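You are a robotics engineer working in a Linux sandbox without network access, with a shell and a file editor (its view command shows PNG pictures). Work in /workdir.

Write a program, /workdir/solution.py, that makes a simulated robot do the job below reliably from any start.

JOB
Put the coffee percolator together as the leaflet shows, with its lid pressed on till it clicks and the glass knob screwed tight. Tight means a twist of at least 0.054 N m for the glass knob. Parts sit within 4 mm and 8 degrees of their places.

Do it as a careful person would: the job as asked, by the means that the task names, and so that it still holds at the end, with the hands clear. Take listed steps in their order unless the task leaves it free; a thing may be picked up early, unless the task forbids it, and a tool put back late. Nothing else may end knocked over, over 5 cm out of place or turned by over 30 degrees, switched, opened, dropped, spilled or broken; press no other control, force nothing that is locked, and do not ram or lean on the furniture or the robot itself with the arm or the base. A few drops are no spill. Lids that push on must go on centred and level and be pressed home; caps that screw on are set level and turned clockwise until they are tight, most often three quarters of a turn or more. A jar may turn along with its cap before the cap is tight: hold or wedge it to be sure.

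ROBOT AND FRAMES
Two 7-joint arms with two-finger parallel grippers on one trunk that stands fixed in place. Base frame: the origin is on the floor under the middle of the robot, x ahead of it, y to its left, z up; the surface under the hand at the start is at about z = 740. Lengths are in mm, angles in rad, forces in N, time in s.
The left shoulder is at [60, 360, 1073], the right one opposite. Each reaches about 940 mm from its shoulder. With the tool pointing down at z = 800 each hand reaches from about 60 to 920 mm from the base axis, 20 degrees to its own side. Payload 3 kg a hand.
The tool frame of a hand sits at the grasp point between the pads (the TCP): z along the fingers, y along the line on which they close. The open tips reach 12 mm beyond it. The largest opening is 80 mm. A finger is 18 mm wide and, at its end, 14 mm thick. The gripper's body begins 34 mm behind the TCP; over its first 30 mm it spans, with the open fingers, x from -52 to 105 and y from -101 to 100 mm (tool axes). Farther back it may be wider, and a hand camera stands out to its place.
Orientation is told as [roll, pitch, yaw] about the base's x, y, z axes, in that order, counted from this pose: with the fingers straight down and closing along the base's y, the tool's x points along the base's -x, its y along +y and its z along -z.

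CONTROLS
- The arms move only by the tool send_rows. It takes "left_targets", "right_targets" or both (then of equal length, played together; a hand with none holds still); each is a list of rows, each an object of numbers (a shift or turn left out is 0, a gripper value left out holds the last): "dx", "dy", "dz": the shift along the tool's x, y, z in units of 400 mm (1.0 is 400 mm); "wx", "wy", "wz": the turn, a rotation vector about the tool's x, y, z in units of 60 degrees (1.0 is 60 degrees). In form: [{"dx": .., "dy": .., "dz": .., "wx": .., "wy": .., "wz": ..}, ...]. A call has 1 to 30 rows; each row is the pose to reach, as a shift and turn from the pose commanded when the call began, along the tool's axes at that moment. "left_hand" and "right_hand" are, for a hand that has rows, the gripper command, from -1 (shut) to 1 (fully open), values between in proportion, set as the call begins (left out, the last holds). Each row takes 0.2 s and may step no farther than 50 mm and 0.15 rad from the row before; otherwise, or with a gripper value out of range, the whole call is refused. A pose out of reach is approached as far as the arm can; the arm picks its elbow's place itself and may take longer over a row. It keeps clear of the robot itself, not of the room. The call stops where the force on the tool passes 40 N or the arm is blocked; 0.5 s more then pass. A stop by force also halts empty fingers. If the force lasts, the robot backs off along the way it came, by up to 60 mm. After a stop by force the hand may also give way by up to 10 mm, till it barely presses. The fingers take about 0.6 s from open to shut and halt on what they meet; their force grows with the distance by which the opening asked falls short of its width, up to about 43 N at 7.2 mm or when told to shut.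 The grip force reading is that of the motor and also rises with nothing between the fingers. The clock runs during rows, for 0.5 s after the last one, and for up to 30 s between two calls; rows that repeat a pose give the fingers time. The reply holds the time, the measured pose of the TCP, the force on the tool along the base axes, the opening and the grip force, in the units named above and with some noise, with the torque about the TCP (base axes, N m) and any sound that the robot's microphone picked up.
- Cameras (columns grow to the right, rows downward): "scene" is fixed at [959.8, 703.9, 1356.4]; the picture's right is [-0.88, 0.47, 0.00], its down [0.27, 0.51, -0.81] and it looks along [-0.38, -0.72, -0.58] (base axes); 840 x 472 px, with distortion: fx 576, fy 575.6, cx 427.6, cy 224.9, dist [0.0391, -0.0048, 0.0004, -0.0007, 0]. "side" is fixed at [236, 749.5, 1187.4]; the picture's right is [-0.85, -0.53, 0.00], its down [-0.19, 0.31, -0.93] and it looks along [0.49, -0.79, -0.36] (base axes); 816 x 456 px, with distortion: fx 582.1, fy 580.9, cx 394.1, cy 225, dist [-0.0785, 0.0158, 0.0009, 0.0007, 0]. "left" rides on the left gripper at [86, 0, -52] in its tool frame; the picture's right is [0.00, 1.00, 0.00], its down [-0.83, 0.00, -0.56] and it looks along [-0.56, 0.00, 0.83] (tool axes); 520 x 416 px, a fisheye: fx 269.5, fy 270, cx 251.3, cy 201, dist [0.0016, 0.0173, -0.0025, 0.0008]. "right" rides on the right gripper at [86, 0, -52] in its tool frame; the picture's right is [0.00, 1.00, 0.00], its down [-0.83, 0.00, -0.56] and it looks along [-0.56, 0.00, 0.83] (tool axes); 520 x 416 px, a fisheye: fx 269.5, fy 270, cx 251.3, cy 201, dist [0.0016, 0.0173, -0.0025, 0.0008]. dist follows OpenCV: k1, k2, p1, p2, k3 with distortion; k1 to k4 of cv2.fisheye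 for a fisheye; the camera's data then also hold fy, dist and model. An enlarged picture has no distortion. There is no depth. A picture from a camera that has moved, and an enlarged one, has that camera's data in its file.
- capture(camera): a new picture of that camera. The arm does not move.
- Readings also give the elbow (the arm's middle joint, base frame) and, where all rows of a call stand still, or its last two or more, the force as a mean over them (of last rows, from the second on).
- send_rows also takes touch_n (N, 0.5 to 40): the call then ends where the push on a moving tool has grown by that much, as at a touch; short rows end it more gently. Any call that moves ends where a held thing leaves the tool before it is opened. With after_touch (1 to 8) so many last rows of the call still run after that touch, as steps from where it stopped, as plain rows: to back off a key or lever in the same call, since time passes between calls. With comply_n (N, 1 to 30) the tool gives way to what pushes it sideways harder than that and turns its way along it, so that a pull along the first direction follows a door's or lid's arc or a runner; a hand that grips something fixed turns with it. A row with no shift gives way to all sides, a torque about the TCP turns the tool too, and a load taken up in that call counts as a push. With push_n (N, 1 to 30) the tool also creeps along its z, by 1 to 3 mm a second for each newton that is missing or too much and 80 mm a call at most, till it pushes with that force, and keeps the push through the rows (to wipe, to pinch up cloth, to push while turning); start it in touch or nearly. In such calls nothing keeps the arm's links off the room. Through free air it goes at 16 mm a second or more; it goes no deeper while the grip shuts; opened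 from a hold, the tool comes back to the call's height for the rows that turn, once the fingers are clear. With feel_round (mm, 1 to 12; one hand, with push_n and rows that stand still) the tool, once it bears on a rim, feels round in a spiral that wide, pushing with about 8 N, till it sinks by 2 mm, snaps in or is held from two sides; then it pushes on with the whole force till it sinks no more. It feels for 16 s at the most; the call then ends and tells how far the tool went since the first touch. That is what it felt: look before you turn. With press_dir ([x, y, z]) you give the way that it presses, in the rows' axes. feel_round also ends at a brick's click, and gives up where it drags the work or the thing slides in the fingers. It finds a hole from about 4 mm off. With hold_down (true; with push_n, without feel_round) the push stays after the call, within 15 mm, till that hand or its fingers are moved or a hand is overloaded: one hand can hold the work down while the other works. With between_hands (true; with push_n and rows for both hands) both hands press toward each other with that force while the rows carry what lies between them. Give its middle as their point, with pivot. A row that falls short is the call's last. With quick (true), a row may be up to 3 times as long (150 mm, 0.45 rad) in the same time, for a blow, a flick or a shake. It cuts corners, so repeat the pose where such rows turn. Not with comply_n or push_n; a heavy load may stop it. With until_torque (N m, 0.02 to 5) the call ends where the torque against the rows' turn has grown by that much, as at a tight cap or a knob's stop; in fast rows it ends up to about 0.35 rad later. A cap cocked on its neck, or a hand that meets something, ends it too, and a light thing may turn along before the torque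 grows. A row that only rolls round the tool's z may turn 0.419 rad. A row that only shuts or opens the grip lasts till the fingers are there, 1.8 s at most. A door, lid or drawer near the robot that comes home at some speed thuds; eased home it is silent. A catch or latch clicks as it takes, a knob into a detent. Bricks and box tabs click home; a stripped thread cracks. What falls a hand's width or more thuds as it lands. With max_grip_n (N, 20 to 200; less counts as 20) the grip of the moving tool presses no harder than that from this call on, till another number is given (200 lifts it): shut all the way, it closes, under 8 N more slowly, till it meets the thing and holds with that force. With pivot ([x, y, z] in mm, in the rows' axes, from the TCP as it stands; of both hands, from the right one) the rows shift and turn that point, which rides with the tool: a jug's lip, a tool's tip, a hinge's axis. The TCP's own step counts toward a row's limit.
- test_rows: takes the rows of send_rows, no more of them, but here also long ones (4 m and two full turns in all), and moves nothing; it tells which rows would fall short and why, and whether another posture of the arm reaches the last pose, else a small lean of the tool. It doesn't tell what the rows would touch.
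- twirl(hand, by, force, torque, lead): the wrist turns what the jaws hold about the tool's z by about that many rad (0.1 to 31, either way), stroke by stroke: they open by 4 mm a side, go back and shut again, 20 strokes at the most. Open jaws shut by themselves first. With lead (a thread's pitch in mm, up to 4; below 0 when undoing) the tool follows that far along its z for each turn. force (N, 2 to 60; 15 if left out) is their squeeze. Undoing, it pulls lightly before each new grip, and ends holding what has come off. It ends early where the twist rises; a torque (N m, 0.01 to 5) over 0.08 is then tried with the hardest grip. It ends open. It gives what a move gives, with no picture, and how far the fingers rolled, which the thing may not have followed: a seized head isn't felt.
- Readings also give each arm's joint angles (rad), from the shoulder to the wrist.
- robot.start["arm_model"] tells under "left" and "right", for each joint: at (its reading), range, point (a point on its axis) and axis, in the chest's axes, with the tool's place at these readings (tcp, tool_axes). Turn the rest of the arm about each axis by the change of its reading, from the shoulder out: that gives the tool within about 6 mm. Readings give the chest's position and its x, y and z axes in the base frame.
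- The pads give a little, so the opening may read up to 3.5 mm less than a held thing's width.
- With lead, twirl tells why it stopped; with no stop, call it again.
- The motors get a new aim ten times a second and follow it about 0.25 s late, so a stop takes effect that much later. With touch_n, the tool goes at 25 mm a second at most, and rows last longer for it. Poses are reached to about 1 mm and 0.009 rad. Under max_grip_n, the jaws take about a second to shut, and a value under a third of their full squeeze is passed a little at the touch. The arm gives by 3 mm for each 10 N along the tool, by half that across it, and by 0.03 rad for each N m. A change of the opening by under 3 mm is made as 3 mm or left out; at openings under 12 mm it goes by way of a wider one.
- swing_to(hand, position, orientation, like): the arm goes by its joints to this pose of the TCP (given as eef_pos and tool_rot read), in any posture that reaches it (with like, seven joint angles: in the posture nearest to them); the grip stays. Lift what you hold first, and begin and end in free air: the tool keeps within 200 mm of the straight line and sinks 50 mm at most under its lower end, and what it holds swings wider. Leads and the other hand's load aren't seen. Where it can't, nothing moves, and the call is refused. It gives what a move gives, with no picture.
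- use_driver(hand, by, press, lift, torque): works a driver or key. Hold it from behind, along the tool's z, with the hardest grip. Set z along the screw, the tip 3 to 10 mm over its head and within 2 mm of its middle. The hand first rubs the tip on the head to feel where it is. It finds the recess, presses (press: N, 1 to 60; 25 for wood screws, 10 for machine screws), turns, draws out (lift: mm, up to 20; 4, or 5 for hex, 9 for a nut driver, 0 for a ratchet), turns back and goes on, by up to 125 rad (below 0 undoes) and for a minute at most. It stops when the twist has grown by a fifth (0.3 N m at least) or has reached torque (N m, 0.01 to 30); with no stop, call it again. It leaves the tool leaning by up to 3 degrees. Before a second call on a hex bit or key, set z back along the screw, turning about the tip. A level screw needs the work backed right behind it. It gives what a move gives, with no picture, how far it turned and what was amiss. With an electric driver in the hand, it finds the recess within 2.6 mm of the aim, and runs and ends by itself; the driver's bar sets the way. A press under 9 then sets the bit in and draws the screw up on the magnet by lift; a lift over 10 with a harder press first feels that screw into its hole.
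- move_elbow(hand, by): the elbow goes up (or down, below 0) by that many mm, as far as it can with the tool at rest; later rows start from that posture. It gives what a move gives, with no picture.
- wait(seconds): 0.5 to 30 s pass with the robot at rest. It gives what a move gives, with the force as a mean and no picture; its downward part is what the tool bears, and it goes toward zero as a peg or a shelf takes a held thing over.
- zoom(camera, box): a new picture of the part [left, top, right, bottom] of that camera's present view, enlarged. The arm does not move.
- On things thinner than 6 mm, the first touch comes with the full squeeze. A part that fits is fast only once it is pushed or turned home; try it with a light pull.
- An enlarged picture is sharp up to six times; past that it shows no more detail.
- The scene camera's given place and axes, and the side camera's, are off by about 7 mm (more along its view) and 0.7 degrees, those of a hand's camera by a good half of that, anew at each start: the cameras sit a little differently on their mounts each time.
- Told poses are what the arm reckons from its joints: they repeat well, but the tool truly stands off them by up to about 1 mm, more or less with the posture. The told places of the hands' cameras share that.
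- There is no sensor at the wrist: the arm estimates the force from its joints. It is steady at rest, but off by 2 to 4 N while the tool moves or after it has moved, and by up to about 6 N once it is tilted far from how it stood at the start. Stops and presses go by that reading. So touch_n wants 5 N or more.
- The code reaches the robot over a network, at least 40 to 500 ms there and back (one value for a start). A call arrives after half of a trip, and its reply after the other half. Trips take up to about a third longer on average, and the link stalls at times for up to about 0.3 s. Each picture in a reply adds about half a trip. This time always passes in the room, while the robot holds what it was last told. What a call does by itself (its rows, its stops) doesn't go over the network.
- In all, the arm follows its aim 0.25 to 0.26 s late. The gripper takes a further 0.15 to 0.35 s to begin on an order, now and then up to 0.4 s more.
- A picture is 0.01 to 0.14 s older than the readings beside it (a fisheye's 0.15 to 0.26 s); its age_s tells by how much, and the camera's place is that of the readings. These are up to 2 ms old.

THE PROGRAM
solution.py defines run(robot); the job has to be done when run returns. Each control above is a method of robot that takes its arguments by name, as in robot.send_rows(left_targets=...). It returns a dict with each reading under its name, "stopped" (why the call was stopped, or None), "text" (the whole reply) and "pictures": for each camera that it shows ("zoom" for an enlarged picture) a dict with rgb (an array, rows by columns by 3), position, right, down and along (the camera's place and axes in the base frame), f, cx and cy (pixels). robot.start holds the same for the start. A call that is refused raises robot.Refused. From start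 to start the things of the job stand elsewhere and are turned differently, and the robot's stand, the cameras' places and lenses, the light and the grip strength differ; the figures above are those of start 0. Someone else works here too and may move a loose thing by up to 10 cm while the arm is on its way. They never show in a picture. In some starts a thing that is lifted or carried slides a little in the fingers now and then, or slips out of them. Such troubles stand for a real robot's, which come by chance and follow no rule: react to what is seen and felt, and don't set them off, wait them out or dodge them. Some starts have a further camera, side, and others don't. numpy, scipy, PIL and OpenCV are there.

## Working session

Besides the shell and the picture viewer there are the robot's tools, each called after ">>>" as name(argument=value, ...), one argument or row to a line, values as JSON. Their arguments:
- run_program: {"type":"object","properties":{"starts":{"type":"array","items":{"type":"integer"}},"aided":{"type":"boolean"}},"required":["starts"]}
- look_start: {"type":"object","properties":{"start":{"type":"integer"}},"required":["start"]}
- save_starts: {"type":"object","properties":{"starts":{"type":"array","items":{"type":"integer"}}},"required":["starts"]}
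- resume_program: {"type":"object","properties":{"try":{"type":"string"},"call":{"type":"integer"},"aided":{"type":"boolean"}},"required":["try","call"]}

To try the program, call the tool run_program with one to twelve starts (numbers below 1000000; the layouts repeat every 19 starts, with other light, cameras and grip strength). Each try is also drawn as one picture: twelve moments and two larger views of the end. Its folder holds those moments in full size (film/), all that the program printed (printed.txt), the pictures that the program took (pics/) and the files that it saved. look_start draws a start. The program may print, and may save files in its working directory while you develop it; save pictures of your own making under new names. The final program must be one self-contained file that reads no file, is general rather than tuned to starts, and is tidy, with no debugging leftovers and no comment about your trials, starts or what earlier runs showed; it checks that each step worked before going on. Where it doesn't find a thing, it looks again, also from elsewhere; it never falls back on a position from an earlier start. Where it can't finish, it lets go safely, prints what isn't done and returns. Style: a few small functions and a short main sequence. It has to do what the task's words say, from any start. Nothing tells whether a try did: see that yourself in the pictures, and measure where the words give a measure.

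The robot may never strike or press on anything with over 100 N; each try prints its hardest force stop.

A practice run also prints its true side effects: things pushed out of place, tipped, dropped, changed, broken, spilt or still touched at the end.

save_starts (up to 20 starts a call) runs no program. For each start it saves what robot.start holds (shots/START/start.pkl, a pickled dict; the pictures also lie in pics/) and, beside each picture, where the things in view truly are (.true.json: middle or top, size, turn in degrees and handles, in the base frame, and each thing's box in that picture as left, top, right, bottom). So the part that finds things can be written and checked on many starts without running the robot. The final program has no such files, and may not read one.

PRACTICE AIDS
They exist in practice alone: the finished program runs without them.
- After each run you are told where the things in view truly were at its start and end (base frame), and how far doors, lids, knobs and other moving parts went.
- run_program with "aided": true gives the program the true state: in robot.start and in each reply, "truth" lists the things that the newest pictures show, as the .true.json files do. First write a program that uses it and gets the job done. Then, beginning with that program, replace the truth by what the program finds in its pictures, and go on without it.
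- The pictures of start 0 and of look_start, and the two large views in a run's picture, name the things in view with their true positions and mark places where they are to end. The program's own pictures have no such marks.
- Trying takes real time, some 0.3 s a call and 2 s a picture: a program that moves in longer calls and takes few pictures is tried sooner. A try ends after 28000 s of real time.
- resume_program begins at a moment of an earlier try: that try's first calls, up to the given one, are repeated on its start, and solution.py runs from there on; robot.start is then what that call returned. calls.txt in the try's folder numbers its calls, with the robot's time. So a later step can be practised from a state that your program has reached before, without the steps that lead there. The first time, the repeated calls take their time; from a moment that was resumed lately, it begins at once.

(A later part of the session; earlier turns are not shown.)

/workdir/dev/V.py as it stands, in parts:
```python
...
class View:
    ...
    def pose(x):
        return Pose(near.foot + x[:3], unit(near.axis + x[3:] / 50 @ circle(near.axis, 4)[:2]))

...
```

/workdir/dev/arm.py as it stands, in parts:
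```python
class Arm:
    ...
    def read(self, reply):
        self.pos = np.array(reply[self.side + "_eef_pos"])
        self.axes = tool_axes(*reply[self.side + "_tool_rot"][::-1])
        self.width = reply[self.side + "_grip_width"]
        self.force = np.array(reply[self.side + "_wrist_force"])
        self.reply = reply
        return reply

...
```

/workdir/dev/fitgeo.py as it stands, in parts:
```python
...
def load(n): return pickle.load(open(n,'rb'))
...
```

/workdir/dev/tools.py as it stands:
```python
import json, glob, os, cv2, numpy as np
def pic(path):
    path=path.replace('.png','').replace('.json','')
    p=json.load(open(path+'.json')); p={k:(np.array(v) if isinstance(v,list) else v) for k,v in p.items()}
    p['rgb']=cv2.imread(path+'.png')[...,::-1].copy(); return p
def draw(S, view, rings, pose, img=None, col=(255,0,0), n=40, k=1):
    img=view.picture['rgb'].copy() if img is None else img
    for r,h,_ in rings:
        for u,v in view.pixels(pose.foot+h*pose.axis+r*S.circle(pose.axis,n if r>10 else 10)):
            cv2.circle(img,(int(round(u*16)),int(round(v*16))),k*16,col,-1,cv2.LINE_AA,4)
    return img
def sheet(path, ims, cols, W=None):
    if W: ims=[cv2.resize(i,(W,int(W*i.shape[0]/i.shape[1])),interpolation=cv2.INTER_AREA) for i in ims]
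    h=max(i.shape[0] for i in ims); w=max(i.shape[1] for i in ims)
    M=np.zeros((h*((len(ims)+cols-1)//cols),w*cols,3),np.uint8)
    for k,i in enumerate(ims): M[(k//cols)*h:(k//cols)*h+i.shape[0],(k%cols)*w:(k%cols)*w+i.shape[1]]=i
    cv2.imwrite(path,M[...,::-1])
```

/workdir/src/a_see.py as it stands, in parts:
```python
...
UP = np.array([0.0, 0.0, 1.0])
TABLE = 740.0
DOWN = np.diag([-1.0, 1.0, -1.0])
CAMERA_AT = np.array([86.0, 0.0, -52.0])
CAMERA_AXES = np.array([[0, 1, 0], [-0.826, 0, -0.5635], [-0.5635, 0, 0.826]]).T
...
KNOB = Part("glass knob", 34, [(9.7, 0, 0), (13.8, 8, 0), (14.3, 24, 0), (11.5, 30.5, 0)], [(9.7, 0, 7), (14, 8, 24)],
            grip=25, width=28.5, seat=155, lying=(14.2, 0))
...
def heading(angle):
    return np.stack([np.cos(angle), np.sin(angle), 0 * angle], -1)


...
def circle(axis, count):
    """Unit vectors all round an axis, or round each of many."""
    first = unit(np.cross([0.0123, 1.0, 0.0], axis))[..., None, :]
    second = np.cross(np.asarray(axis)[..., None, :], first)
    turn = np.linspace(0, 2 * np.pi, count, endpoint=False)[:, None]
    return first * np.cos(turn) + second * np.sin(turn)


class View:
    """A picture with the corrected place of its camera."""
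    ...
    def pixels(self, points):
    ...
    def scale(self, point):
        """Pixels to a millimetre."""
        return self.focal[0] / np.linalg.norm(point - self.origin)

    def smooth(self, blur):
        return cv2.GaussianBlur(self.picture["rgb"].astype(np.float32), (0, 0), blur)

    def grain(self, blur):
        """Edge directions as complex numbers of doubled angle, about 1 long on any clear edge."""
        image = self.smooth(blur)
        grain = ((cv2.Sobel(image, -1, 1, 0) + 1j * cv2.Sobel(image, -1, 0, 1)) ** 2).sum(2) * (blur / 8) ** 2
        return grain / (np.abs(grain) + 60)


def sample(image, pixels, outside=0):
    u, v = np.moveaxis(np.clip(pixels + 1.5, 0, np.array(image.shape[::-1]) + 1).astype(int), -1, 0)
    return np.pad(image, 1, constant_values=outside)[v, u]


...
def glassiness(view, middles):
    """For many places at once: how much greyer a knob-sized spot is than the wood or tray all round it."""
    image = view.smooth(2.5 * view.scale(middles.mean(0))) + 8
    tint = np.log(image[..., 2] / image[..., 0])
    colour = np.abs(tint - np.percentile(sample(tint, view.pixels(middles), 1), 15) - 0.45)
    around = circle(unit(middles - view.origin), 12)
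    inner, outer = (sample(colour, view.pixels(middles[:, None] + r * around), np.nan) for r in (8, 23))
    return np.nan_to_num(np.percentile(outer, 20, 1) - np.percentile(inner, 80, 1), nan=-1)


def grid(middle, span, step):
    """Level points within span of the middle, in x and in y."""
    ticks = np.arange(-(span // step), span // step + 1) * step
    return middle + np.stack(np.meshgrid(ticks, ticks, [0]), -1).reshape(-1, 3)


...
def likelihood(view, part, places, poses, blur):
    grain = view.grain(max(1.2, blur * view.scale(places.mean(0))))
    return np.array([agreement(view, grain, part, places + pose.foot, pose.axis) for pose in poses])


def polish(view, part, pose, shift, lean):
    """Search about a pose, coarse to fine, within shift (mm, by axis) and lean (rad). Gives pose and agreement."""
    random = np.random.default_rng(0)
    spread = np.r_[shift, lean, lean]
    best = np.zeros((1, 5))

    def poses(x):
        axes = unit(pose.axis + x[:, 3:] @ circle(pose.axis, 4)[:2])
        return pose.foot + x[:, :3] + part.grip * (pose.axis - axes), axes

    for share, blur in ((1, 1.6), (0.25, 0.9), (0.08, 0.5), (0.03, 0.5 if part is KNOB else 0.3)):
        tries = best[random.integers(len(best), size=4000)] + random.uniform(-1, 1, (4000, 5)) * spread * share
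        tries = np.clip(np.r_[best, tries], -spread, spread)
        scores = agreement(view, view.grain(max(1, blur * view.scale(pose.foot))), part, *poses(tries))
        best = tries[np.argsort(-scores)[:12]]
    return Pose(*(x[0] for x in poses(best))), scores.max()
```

View /workdir/dev/a.png

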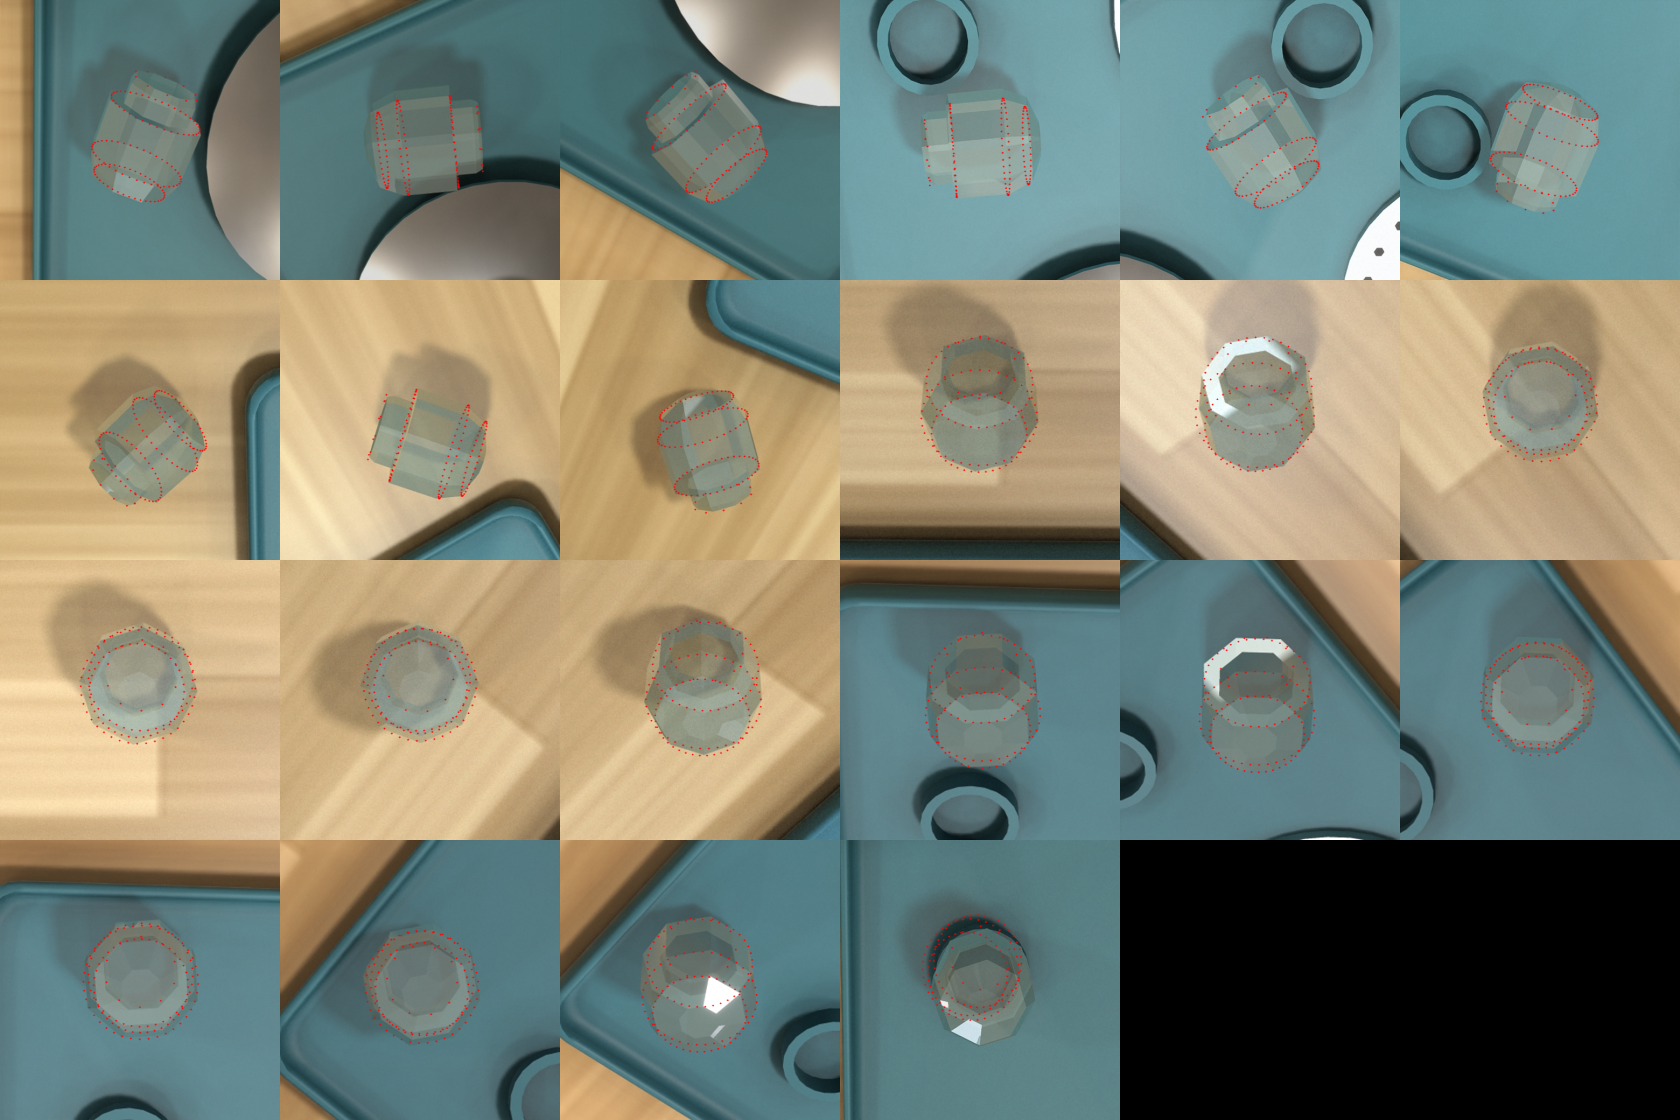

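```bash
cd /workdir; cat > dev/t_k4.py <<'EOF'
import sys; sys.path.insert(0,'dev'); sys.path.insert(0,'src')
import a_see as S, numpy as np, pickle, cv2, json, glob, time
from tools import *
np.set_printoptions(precision=2, suppress=True, linewidth=160)
rows=[]
for s in list(range(19))+list(range(38,57)):
    st=pickle.load(open(f'shots/{s}/start.pkl','rb'))
    T={}
    for f in glob.glob(f'shots/{s}/pics/*.true.json'):
        for t in json.load(open(f))['things']: T[t['name']]=t
    v=S.View(st['pictures']['right']); im=v.smooth(1.5)+8; tint=np.log(im[...,2]/im[...,0])
    P=S.grid(np.array([650,-200,745.]),200,4); a=S.sample(tint,v.pixels(P),np.nan)
    k=S.sample(tint,v.pixels(np.array(T['glass knob']['centre'])+np.zeros((1,3))),np.nan)[0]
    rows.append([s,np.nanmedian(a[a<-.25]),np.nanmedian(a[a>.15]),k,T['glass knob']['centre'][2]])
rows=np.array(rows); print(rows.T[1:4].min(1),rows.T[1:4].max(1)); print(rows[np.argsort(rows[:,1])])
EOF
python3 dev/t_k4.py
```

```text
[-0.58  0.26   nan] [-0.35  0.55   nan]
[[ 54.    -0.58   0.32    nan 757.  ]
 [  1.    -0.57   0.35   0.08 761.  ]
 [ 51.    -0.55   0.39   0.04 761.  ]
 [ 42.    -0.54   0.27   0.   761.  ]
 [ 44.    -0.54   0.43   0.12 761.  ]
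 [  9.    -0.54   0.4   -0.22 757.  ]
 [  0.    -0.53   0.43   0.05 761.  ]
 [ 41.    -0.53   0.43  -0.2  757.  ]
 [  3.    -0.52   0.43  -0.21 757.  ]
 [ 16.    -0.52   0.26  -0.28 757.  ]
 [ 12.    -0.52   0.41   0.13 761.  ]
 [ 40.    -0.51   0.39  -0.16 757.  ]
 [ 11.    -0.51   0.34  -0.01 758.  ]
 [ 50.    -0.51   0.34   0.12 761.  ]
 [ 45.    -0.49   0.35  -0.18 757.  ]
 [  6.    -0.48   0.39   0.07 761.  ]
 [  4.    -0.47   0.37   0.1  761.  ]
 [ 14.    -0.47   0.34   0.05 761.  ]
 [ 13.    -0.46   0.39   0.12 761.  ]
 [ 15.    -0.46   0.47    nan 758.  ]
 [  5.    -0.46   0.4     nan 757.  ]
 [ 55.    -0.45   0.42   0.12 761.  ]
 [ 38.    -0.45   0.35   0.07 761.  ]
 [ 46.    -0.44   0.47   0.14 761.  ]
 [ 17.    -0.44   0.43   0.05 761.  ]
 [ 56.    -0.43   0.47    nan 757.  ]
 [ 53.    -0.43   0.45  -0.13 758.  ]
 [ 10.    -0.43   0.42   0.08 761.  ]
 [ 48.    -0.42   0.45   0.12 761.  ]
 [ 18.    -0.4    0.41    nan 757.  ]
 [ 52.    -0.39   0.42   0.07 761.  ]
 [ 39.    -0.39   0.55   0.31 761.  ]
 [ 47.    -0.38   0.55  -0.18 757.  ]
 [  8.    -0.38   0.5    0.2  761.  ]
 [  7.    -0.38   0.49   0.01 757.  ]
 [ 49.    -0.38   0.43   0.03 758.  ]
 [ 43.    -0.37   0.48    nan 757.  ]
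 [  2.    -0.35   0.5   -0.05 757.  ]]
```

```bash
cd /workdir; python3 - <<'EOF'
import re
s=open('src/a_see.py').read()
s=s.replace('''    def grain(self, blur):
        """Edge directions as complex numbers of doubled angle, about 1 long on any clear edge."""
        image = self.smooth(blur)
        grain = ((cv2.Sobel(image, -1, 1, 0) + 1j * cv2.Sobel(image, -1, 0, 1)) ** 2).sum(2) * (blur / 8) ** 2
        return grain / (np.abs(grain) + 60)
''','''    def tint(self, blur):
        """Above 0 where it is bluish, below 0 where reddish. Glass shows in it, shadows hardly do."""
        image = self.smooth(blur) + 8
        return np.log(image[..., 2] / image[..., 0])

    def grain(self, blur, part):
        """Edge directions as complex numbers of doubled angle, about 1 long on any clear edge."""
        image = GAIN * self.tint(blur) if part is KNOB else self.smooth(blur)
        slope = np.atleast_3d(cv2.Sobel(image, -1, 1, 0) + 1j * cv2.Sobel(image, -1, 0, 1))
        grain = (slope ** 2).sum(2) * (blur / 8) ** 2
        return grain / (np.abs(grain) + 60)
''')
s=s.replace('''    image = view.smooth(2.5 * view.scale(middles.mean(0))) + 8
    tint = np.log(image[..., 2] / image[..., 0])
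    colour = np.abs(tint - np.percentile(sample(tint, view.pixels(middles), 1), 15) - 0.45)
''','''    colour = np.abs(view.tint(2.5 * view.scale(middles.mean(0))))
''')
s=s.replace("view.scale(places.mean(0))))","view.scale(places.mean(0))), part)").replace("view.scale(pose.foot))), part,","view.scale(pose.foot)), part), part,")
s=s.replace("TABLE = 740.0\n","TABLE = 740.0\nGAIN = 180\n")
open('src/a_see.py','w').write(s)
EOF
python3 dev/t_k3.py
```

```text
19 [ 751. -278.  758.] up 0.20 0.22 lie 0.30 0.35 [ 747.54 -276.82  761.55] [ 0.93 -0.37  0.04] dist 246.0 elev 0.95 glass 0.12 0.7
19 [ 751. -278.  758.] up 0.21 0.18 lie 0.26 0.33 [ 750.02 -279.38  756.94] [ 0.95 -0.3  -0.12] dist 246.0 elev 0.95 glass 0.13 0.7
19 [ 751. -278.  758.] up 0.23 0.24 lie 0.22 0.32 [ 751.46 -274.05  762.95] [ 0.94 -0.32  0.15] dist 246.0 elev 0.95 glass 0.14 0.7
20 [ 617. -367.  758.] up 0.19 0.16 lie 0.25 0.30 [ 616.19 -366.53  759.14] [-0.06  0.99 -0.14] dist 246.0 elev 0.95 glass 0.19 0.7
20 [ 617. -367.  758.] up 0.20 0.20 lie 0.30 0.35 [ 616.04 -368.16  763.15] [-0.11  0.99  0.11] dist 246.0 elev 0.95 glass 0.2 0.8
20 [ 617. -367.  758.] up 0.24 0.25 lie 0.35 0.38 [ 616.33 -362.83  762.73] [-0.1   0.99  0.11] dist 246.0 elev 0.95 glass 0.33 0.8
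22 [ 588. -294.  754.] up 0.31 0.32 lie 0.35 0.39 [ 594.95 -290.4   749.41] [-0.72  0.68  0.14] dist 250.0 elev 0.95 glass 0.21 0.8
22 [ 588. -294.  754.] up 0.22 0.23 lie 0.29 0.36 [ 589.7  -286.19  748.46] [-0.71  0.7   0.05] dist 250.0 elev 0.95 glass 0.16 0.8
22 [ 588. -294.  754.] up 0.39 0.32 lie 0.40 0.44 [ 591.65 -296.31  756.87] [-0.68  0.73 -0.01] dist 249.0 elev 0.95 glass 0.39 0.7
2 [ 500. -307.  757.] up 0.45 0.39 lie 0.27 0.25 [ 493.52 -306.97  755.45] [0.02 0.03 1.  ] dist 270.0 elev 0.83 glass 0.11 0.7
2 [ 500. -307.  757.] up 0.33 0.34 lie 0.24 0.22 [ 497.79 -311.31  753.58] [-0.    0.03  1.  ] dist 270.0 elev 0.82 glass 0.12 0.7
2 [ 500. -307.  757.] up 0.48 0.40 lie 0.16 0.18 [ 497.34 -311.8   753.44] [-0.05 -0.    1.  ] dist 271.0 elev 0.99 glass 0.25 0.8
2 [ 500. -307.  757.] up 0.49 0.40 lie 0.17 0.17 [ 493.66 -306.69  761.16] [-0.03 -0.03  1.  ] dist 270.0 elev 0.99 glass 0.25 0.8
2 [ 500. -307.  757.] up 0.53 0.45 lie 0.18 0.17 [ 496.36 -301.43  757.53] [-0.03 -0.01  1.  ] dist 270.0 elev 0.99 glass 0.27 0.8
2 [ 500. -307.  757.] up 0.50 0.42 lie 0.29 0.27 [ 496.62 -301.42  754.76] [-0.01 -0.03  1.  ] dist 271.0 elev 0.82 glass 0.13 0.7
4 [ 536. -206.  761.] up 0.36 0.31 lie 0.26 0.26 [ 532.87 -206.94  764.07] [ 0.02 -0.03  1.  ] dist 271.0 elev 0.82 glass 0.23 0.7
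4 [ 536. -206.  761.] up 0.35 0.33 lie 0.35 0.30 [ 533.97 -209.28  764.05] [0.03 0.01 1.  ] dist 270.0 elev 0.83 glass 0.21 0.6
4 [ 536. -206.  761.] up 0.42 0.36 lie 0.23 0.22 [ 535.52 -207.49  763.55] [-0.01 -0.05  1.  ] dist 270.0 elev 0.99 glass 0.21 0.8
4 [ 536. -206.  761.] up 0.46 0.36 lie 0.20 0.17 [ 533.72 -208.55  760.73] [0.08 0.12 0.99] dist 270.0 elev 0.99 glass 0.24 0.6
4 [ 536. -206.  761.] up 0.45 0.40 lie 0.23 0.13 [ 534.5  -205.48  763.64] [ 0.02 -0.09  1.  ] dist 270.0 elev 0.99 glass 0.25 0.7
4 [ 536. -206.  761.] up 0.41 0.38 lie 0.34 0.31 [ 533.3  -203.77  765.72] [-0.02 -0.03  1.  ] dist 271.0 elev 0.83 glass 0.3 0.8
0 [ 630. -259.  761.] up 0.30 0.28 lie 0.23 0.20 [ 627.38 -258.35  767.04] [ 0.08 -0.06  1.  ] dist 242.0 elev 0.96 glass 0.23 0.9
```

View /workdir/dev/a.png

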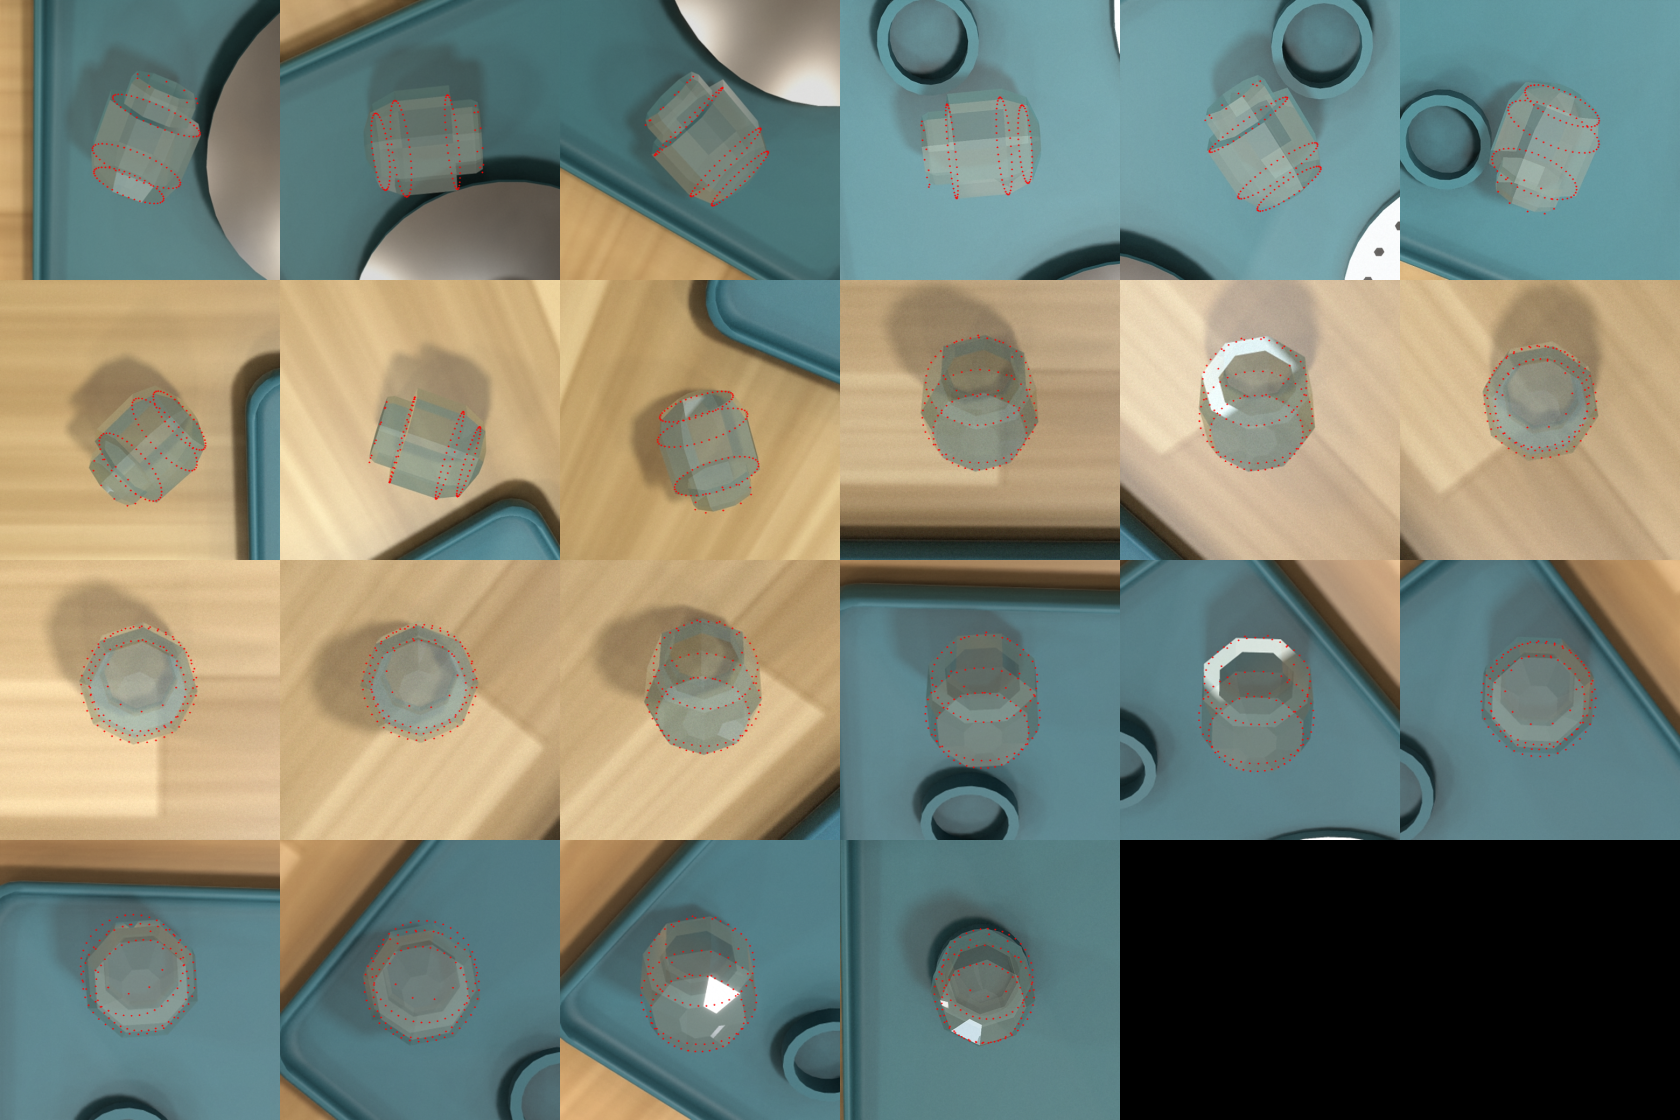

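```bash
cd /workdir; cat runs/010_start0/pics/145_zoom.json | head -c 700; echo; grep -A1 "'right_hand': -0.25\|left_hand': -0.38\|left_hand': -0.25" runs/010_start0/calls.log | cut -c1-140; cat > dev/t_h.py <<'EOF'
import sys; sys.path.insert(0,'dev'); sys.path.insert(0,'src')
import a_see as S, numpy as np, pickle, cv2, json, glob
from tools import *
np.set_printoptions(precision=2, suppress=True, linewidth=160)
st=pickle.load(open('shots/0/start.pkl','rb'))
print({k:np.array(v).round(2).tolist() for k,v in st['arm_model']['right'].items() if k in('at','range')})
# tray clearance
for s in range(19):
    T={}
    for f in glob.glob(f'shots/{s}/pics/*.true.json'):
        for t in json.load(open(f))['things']: T[t['name']]=t
    p=T['percolator pot']; y=np.radians(p['yaw']); c=np.array(p['centre'][:2])-8*np.array([np.cos(y),np.sin(y)])
    sh=np.array([60,-360.]); d=np.linalg.norm(c-sh)
    def gap(q):
        out=[]
        for n in ('lid tray','pump tray'):
            t=T[n]; a=np.radians(t['yaw']); R=np.array([[np.cos(a),-np.sin(a)],[np.sin(a),np.cos(a)]])
            l=np.abs((q-np.array(t['centre'][:2]))@R)-np.array(t['size'][:2])/2
            out.append(round(np.linalg.norm(np.maximum(l,0))-50))
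        return out
    lf=T.get('percolator leaflet',{}).get('centre')
    print(s,c.round(),round(d),'gaps',gap(c),'after',gap(c+(sh-c)/d*max(0,d-783)) if d>783 else '', 'leaflet',lf)
mR=np.array([-1.8,-0.5,7.6, .28,.61,.15]); ims=[]
for n,m in (('010_start0/pics/000_right',mR),('010_start0/pics/000_left',np.array([4.0,-2.5,2.5,-.4,.07,.05])),('008_start0/pics/007_zoom',mR),('008_start0/pics/010_zoom',mR)):
    v=S.View(pic('runs/'+n),m); im=v.picture['rgb'].copy(); k=3 if 'zoom' not in n else 1
    im=cv2.resize(im,None,fx=k,fy=k,interpolation=cv2.INTER_CUBIC)
    w=S.heading(np.radians(159))
    for z,col in ((855,(255,0,0)),(790,(0,255,0))):
        for r in (60,70,80,90,100):
            u=(v.pixels(np.array([639.4,113.1,z])+r*w)+.5)*k-.5; cv2.circle(im,tuple(int(x) for x in u),2,col,-1)
    if k>1:
        u=(v.pixels(np.array([620,120,830.]))*k).astype(int); u=np.clip(u,260,np.array(im.shape[1::-1])-260); im=im[u[1]-260:u[1]+260,u[0]-260:u[0]+260]
    ims.append(im)
sheet('dev/a.png',ims,4,400)
EOF
python3 dev/t_h.py
```

```text
{"position": [570.1, 113.3, 1062.8], "right": [0.001, 1.0, -0.0004], "down": [0.8272, -0.0006, 0.5619], "along": [0.5619, -0.0009, -0.8272], "f": 636.5, "cx": 263.7, "cy": 448.7, "age_s": 0.163}
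#5 send_rows {'left_targets': 3, 'left_hand': -0.25} | t6.8 [637.8, 326.7, 939.6] [0.0, 0.004, 0.0] F[-0.4, -0.4, 1.3] T[-0.15, 0.05, 0.05] 
#6 send_rows {'left_targets': 3} | t8.0 [638.2, 326.8, 894.8] [0.0, 0.0, 0.0] F[-0.6, 0.7, 1.7] T[-0.23, 0.08, 0.14] w30.2 g0.1  
--
#14 send_rows {'left_targets': 3, 'left_hand': -0.25} | t18.8 [619.7, 279.8, 940.3] [0.0, 0.002, 0.0] F[-0.5, 0.5, -0.4] T[-0.15, 0.17, -0.1
#15 send_rows {'left_targets': 3} | t20.0 [619.6, 279.6, 894.7] [0.0, 0.002, 0.0] F[-1.3, 0.4, 0.9] T[-0.15, 0.03, 0.09] w30.0 g0.1  
--
#30 send_rows {'left_targets': 6, 'left_hand': -0.38} | t44.3 [639.2, 114.2, 864.8] [0.0, 0.0, 0.0] F[-0.6, 1.3, 1.4] T[-0.26, 0.1, 0.19] w2
#31 send_rows {'left_targets': 8} | t46.5 [638.9, 114.2, 960.7] [0.0, 0.0, 0.0] F[0.3, -0.3, -0.7] T[-0.21, 0.17, -0.07] w25.1 g0.1  
--
#56 send_rows {'left_targets': 6, 'left_hand': -0.25} | t79.0 [638.9, 114.7, 847.9] [0.0, 0.0, 0.0] F[-0.7, -0.5, 1.2] T[-0.1, 0.06, 0.25] w
#57 send_rows {'left_targets': 9} | t81.4 [638.2, 114.8, 960.2] [0.0, 0.0, 0.0] F[-0.6, 0.2, -0.1] T[-0.02, -0.02, -0.22] w30.4 g0.0  
--
#86 send_rows {'right_targets': 6, 'right_hand': -0.25} | t119.8 [638.9, 113.4, 868.7] [0.0, -0.002, -0.002] F[1.7, -0.2, 0.7] T[-0.1, 0.1, 
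#87 send_rows {'right_targets': 8} | t122.0 [637.8, 113.5, 959.7] [0.0, 0.0, -0.002] F[1.4, 0.1, -0.5] T[-0.13, 0.19, -0.17] w30.2 g0.0  
{'at': [0.25, 0.34, 0.08, 1.7, -0.03, 1.1, 0.34], 'range': [[-2.86, 2.86], [-1.73, 1.73], [-2.86, 2.86], [0.1, 3.04], [-2.86, 2.86], [-0.58, 3.12], [-3.65, 2.08]]}
0 [639. 113.] 748 gaps [154, 58] after  leaflet [968.0, 3.0, 873.0]
1 [708. -50.] 718 gaps [111, 105] after  leaflet None
2 [770.  28.] 809 gaps [148, 163] after [136, 172] leaflet None
3 [636. 139.] 762 gaps [135, 87] after  leaflet None
4 [685. 108.] 781 gaps [103, 118] after  leaflet None
5 [645.  19.] 697 gaps [73, 157] after  leaflet None
6 [686. 156.] 811 gaps [126, 88] after [108, 108] leaflet None
7 [761.  86.] 831 gaps [156, 84] after [130, 110] leaflet None
8 [669.   5.] 710 gaps [176, 136] after  leaflet None
9 [648.  44.] 714 gaps [164, 95] after  leaflet None
10 [673.  53.] 739 gaps [121, 139] after  leaflet None
11 [761.  31.] 803 gaps [151, 107] after [142, 114] leaflet None
12 [678. 146.] 799 gaps [130, 137] after [120, 147] leaflet None
13 [594.  58.] 678 gaps [124, 110] after  leaflet None
14 [745.  43.] 795 gaps [163, 71] after [157, 77] leaflet None
15 [649. 151.] 780 gaps [124, 116] after  leaflet None
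16 [722.  31.] 769 gaps [72, 136] after  leaflet None
17 [577. 149.] 725 gaps [161, 134] after  leaflet None
18 [634. -24.] 665 gaps [131, 197] after  leaflet None
```

View /workdir/dev/a.png

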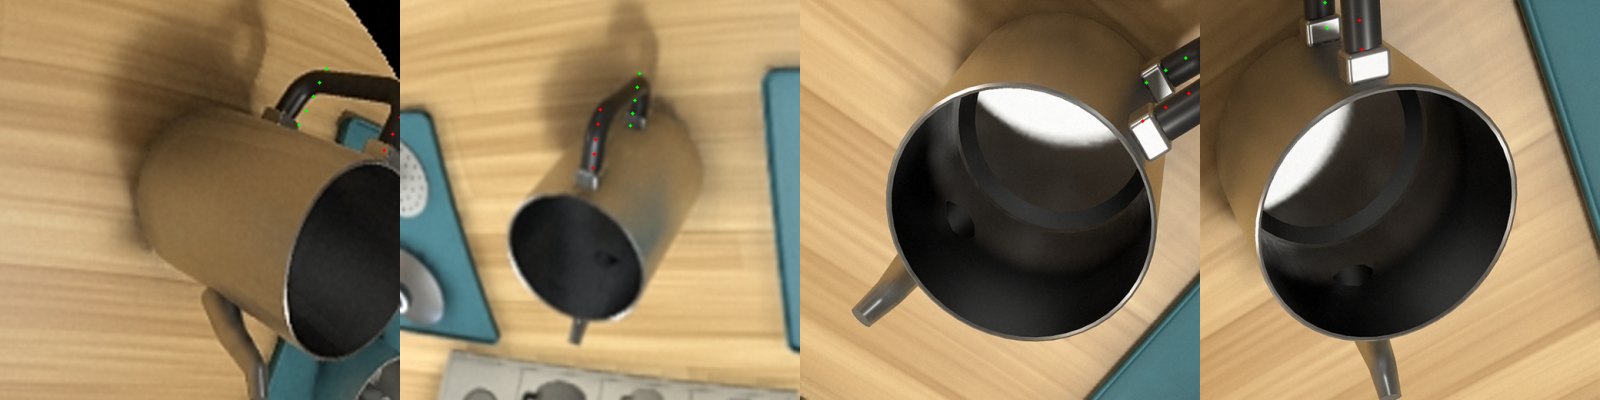

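```bash
cd /workdir; ls; ls src dev runs; cat src/a_see.py
```

```text
dev
pics
runs
shots
solution.py
src
start0
dev:
V.py
a.png
arm.py
b.png
base.py
dbg.py
fitgeo.py
geo.py
m1.py
m2.py
m3.py
m4.py
m_left.png
m_right.png
m_scene.png
mont.py
obs0.pkl
obs5.pkl
s6.py
t_cal.py
t_cal2.py
t_h.py
t_k1.py
t_k2.py
t_k3.py
t_k4.py
t_rad.py
t_wide.py
tools.py
v1.py
vis.py
vis2.py

runs:
002_start0
003_start2
003_start4
004_start2
004_start4
005_start0
006_start0
007_start0
007_start5
008_start0
009_start0
010_start0
011_start0
012_start0
013_start0
014_start19
014_start20
014_start22
014_start23

src:
a_see.py
"""Puts the coffee percolator together: stem, basket, plate, lid and glass knob, guided by the hand cameras."""
from collections import namedtuple

import cv2
import numpy as np
from scipy.optimize import least_squares
from scipy.spatial.transform import Rotation

UP = np.array([0.0, 0.0, 1.0])
TABLE = 740.0
GAIN = 180
DOWN = np.diag([-1.0, 1.0, -1.0])
CAMERA_AT = np.array([86.0, 0.0, -52.0])
CAMERA_AXES = np.array([[0, 1, 0], [-0.826, 0, -0.5635], [-0.5635, 0, 0.826]]).T

# All parts are round. A ring is (radius, height, +1 or -1 if it is brighter outside or inside, else 0) and a flank
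# is (radius, from height, to height). The fingers hold a part at the height grip, where it is width thick.
# In the pot its foot is seat above the table. Fallen over, it rests at lying: (height of its foot, slope).
Part = namedtuple("Part", "name height rings flanks grip width seat lying", defaults=[(), 0, 0, 0, None])
Pose = namedtuple("Pose", "foot axis")
POT = Part("pot", 135, [(48, 135, 0), (50.05, 135, 0)])
STEM = Part("pump stem", 133, [(42, 1.5, 0), (7.8, 61, 0), (3, 133, -1), (1.8, 133, 1)], [(4, 68, 110)],
            grip=121, width=8, seat=4, lying=(40.5, -0.28))
BASKET = Part("basket", 46, [(42.9, 46, 0), (41.05, 46, 0), (7.5, 46, 0), (4.55, 46, 1)], grip=43, width=13.4, seat=66)
PLATE = Part("spreader plate", 15, [(43.93, 3, 0), (4.55, 15, 1)], grip=16.5, width=14.1, seat=112)
LID = Part("lid", 32, [(51.9, 10, 0), (17.03, 32, 0), (12.38, 32, 1)], grip=34, width=30.9, seat=127.5)
KNOB = Part("glass knob", 34, [(9.7, 0, 0), (13.8, 8, 0), (14.3, 24, 0), (11.5, 30.5, 0)], [(9.7, 0, 7), (14, 8, 24)],
            grip=25, width=28.5, seat=155, lying=(14.2, 0))
CLOSED_POT = Part("pot", 159, [(radius, height + 127, sign) for radius, height, sign in LID.rings])


def unit(v):
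    return v / (np.linalg.norm(v, axis=-1, keepdims=True) + 1e-12)


def heading(angle):
    return np.stack([np.cos(angle), np.sin(angle), 0 * angle], -1)


def tool_axes(yaw=0.0, pitch=0.0, roll=0.0):
    return Rotation.from_euler("xyz", [roll, pitch, yaw]).as_matrix() @ DOWN


def circle(axis, count):
    """Unit vectors all round an axis, or round each of many."""
    first = unit(np.cross([0.0123, 1.0, 0.0], axis))[..., None, :]
    second = np.cross(np.asarray(axis)[..., None, :], first)
    turn = np.linspace(0, 2 * np.pi, count, endpoint=False)[:, None]
    return first * np.cos(turn) + second * np.sin(turn)


class View:
    """A picture with the corrected place of its camera."""

    def __init__(self, picture, mount=np.zeros(6)):
        self.picture = picture
        told = np.column_stack([picture[k] for k in ("right", "down", "along")])
        self.origin = picture["position"] + told @ mount[:3]
        self.axes = told @ Rotation.from_rotvec(mount[3:] / 100).as_matrix()
        self.centre = np.array([picture["cx"], picture["cy"]])
        self.focal = np.array([picture["f"], picture.get("fy", picture["f"])])

    def pixels(self, points):
        q = (points - self.origin) @ self.axes
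        if self.picture.get("model") != "fisheye":
            return q[..., :2] / np.maximum(q[..., 2:], 1) * self.focal + self.centre
        off = np.hypot(q[..., :1], q[..., 1:2]) + 1e-9
        angle = np.arctan2(off, q[..., 2:])
        angle = angle * np.polyval([*self.picture["dist"][3::-1], 1], angle ** 2)
        return q[..., :2] / off * angle * self.focal + self.centre

    def rays(self, pixels):
        return np.c_[(pixels - self.centre) / self.focal, np.ones(len(pixels))] @ self.axes.T

    def scale(self, point):
        """Pixels to a millimetre."""
        return self.focal[0] / np.linalg.norm(point - self.origin)

    def smooth(self, blur):
        return cv2.GaussianBlur(self.picture["rgb"].astype(np.float32), (0, 0), blur)

    def tint(self, blur):
        """Above 0 where it is bluish, below 0 where reddish. Glass shows in it, shadows hardly do."""
        image = self.smooth(blur) + 8
        return np.log(image[..., 2] / image[..., 0])

    def grain(self, blur, part):
        """Edge directions as complex numbers of doubled angle, about 1 long on any clear edge."""
        image = GAIN * self.tint(blur) if part is KNOB else self.smooth(blur)
        slope = np.atleast_3d(cv2.Sobel(image, -1, 1, 0) + 1j * cv2.Sobel(image, -1, 0, 1))
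        grain = (slope ** 2).sum(2) * (blur / 8) ** 2
        return grain / (np.abs(grain) + 60)


def sample(image, pixels, outside=0):
    u, v = np.moveaxis(np.clip(pixels + 1.5, 0, np.array(image.shape[::-1]) + 1).astype(int), -1, 0)
    return np.pad(image, 1, constant_values=outside)[v, u]


def agreement(view, grain, part, feet, axes):
    """For many poses at once: how well the picture's edges follow the part's outline (1 at best)."""
    feet, spine = feet[:, None], axes[..., None, :]
    aside = unit(np.cross(spine, feet - view.origin))
    curves = [feet + height * spine + radius * circle(axes, 12 + int(radius / 2)) for radius, height, _ in part.rings]
    curves += [feet + np.linspace(low, high, 6)[:, None] * spine + side * radius * aside
               for radius, low, high in part.flanks for side in (-1, 1)]
    scores, weights = [], []
    for pixels in map(view.pixels, curves):
        along = np.gradient(pixels @ [1, -1j], axis=1) + 1e-9
        scores.append(-(sample(grain, pixels) * (along / np.abs(along)) ** 2).real.mean(1))
        weights.append(np.abs(along).sum(1) ** 0.5)
    return np.average(scores, 0, weights)


def glassiness(view, middles):
    """For many places at once: how much greyer a knob-sized spot is than the wood or tray all round it."""
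    colour = np.abs(view.tint(2.5 * view.scale(middles.mean(0))))
    around = circle(unit(middles - view.origin), 12)
    inner, outer = (sample(colour, view.pixels(middles[:, None] + r * around), np.nan) for r in (8, 23))
    return np.nan_to_num(np.percentile(outer, 20, 1) - np.percentile(inner, 80, 1), nan=-1)


def grid(middle, span, step):
    """Level points within span of the middle, in x and in y."""
    ticks = np.arange(-(span // step), span // step + 1) * step
    return middle + np.stack(np.meshgrid(ticks, ticks, [0]), -1).reshape(-1, 3)


def peaks(points, scores, count):
    """The best scoring points that lie apart."""
    for _ in range(count):
        best = points[scores.argmax()]
        scores = np.where(np.linalg.norm(points - best, axis=1) < 30, -np.inf, scores)
        yield best


def postures(part):
    """How a part can rest with its middle over the origin: standing, then fallen every way."""
    ways = heading(np.arange(0, 2 * np.pi, 0.14)) if part.lying else []
    return [Pose(0 * UP, UP)] + [Pose(part.lying[0] * UP - part.height / 2 * way, unit(way + part.lying[1] * UP))
                                 for way in ways]


def likelihood(view, part, places, poses, blur):
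    grain = view.grain(max(1.2, blur * view.scale(places.mean(0))), part)
    return np.array([agreement(view, grain, part, places + pose.foot, pose.axis) for pose in poses])


def polish(view, part, pose, shift, lean):
    """Search about a pose, coarse to fine, within shift (mm, by axis) and lean (rad). Gives pose and agreement."""
    random = np.random.default_rng(0)
    spread = np.r_[shift, lean, lean]
    best = np.zeros((1, 5))

    def poses(x):
        axes = unit(pose.axis + x[:, 3:] @ circle(pose.axis, 4)[:2])
        return pose.foot + x[:, :3] + part.grip * (pose.axis - axes), axes

    for share, blur in ((1, 1.6), (0.25, 0.9), (0.08, 0.5), (0.03, 0.5 if part is KNOB else 0.3)):
        tries = best[random.integers(len(best), size=4000)] + random.uniform(-1, 1, (4000, 5)) * spread * share
        tries = np.clip(np.r_[best, tries], -spread, spread)
        scores = agreement(view, view.grain(max(1, blur * view.scale(pose.foot)), part), part, *poses(tries))
        best = tries[np.argsort(-scores)[:12]]
    return Pose(*(x[0] for x in poses(best))), scores.max()
```

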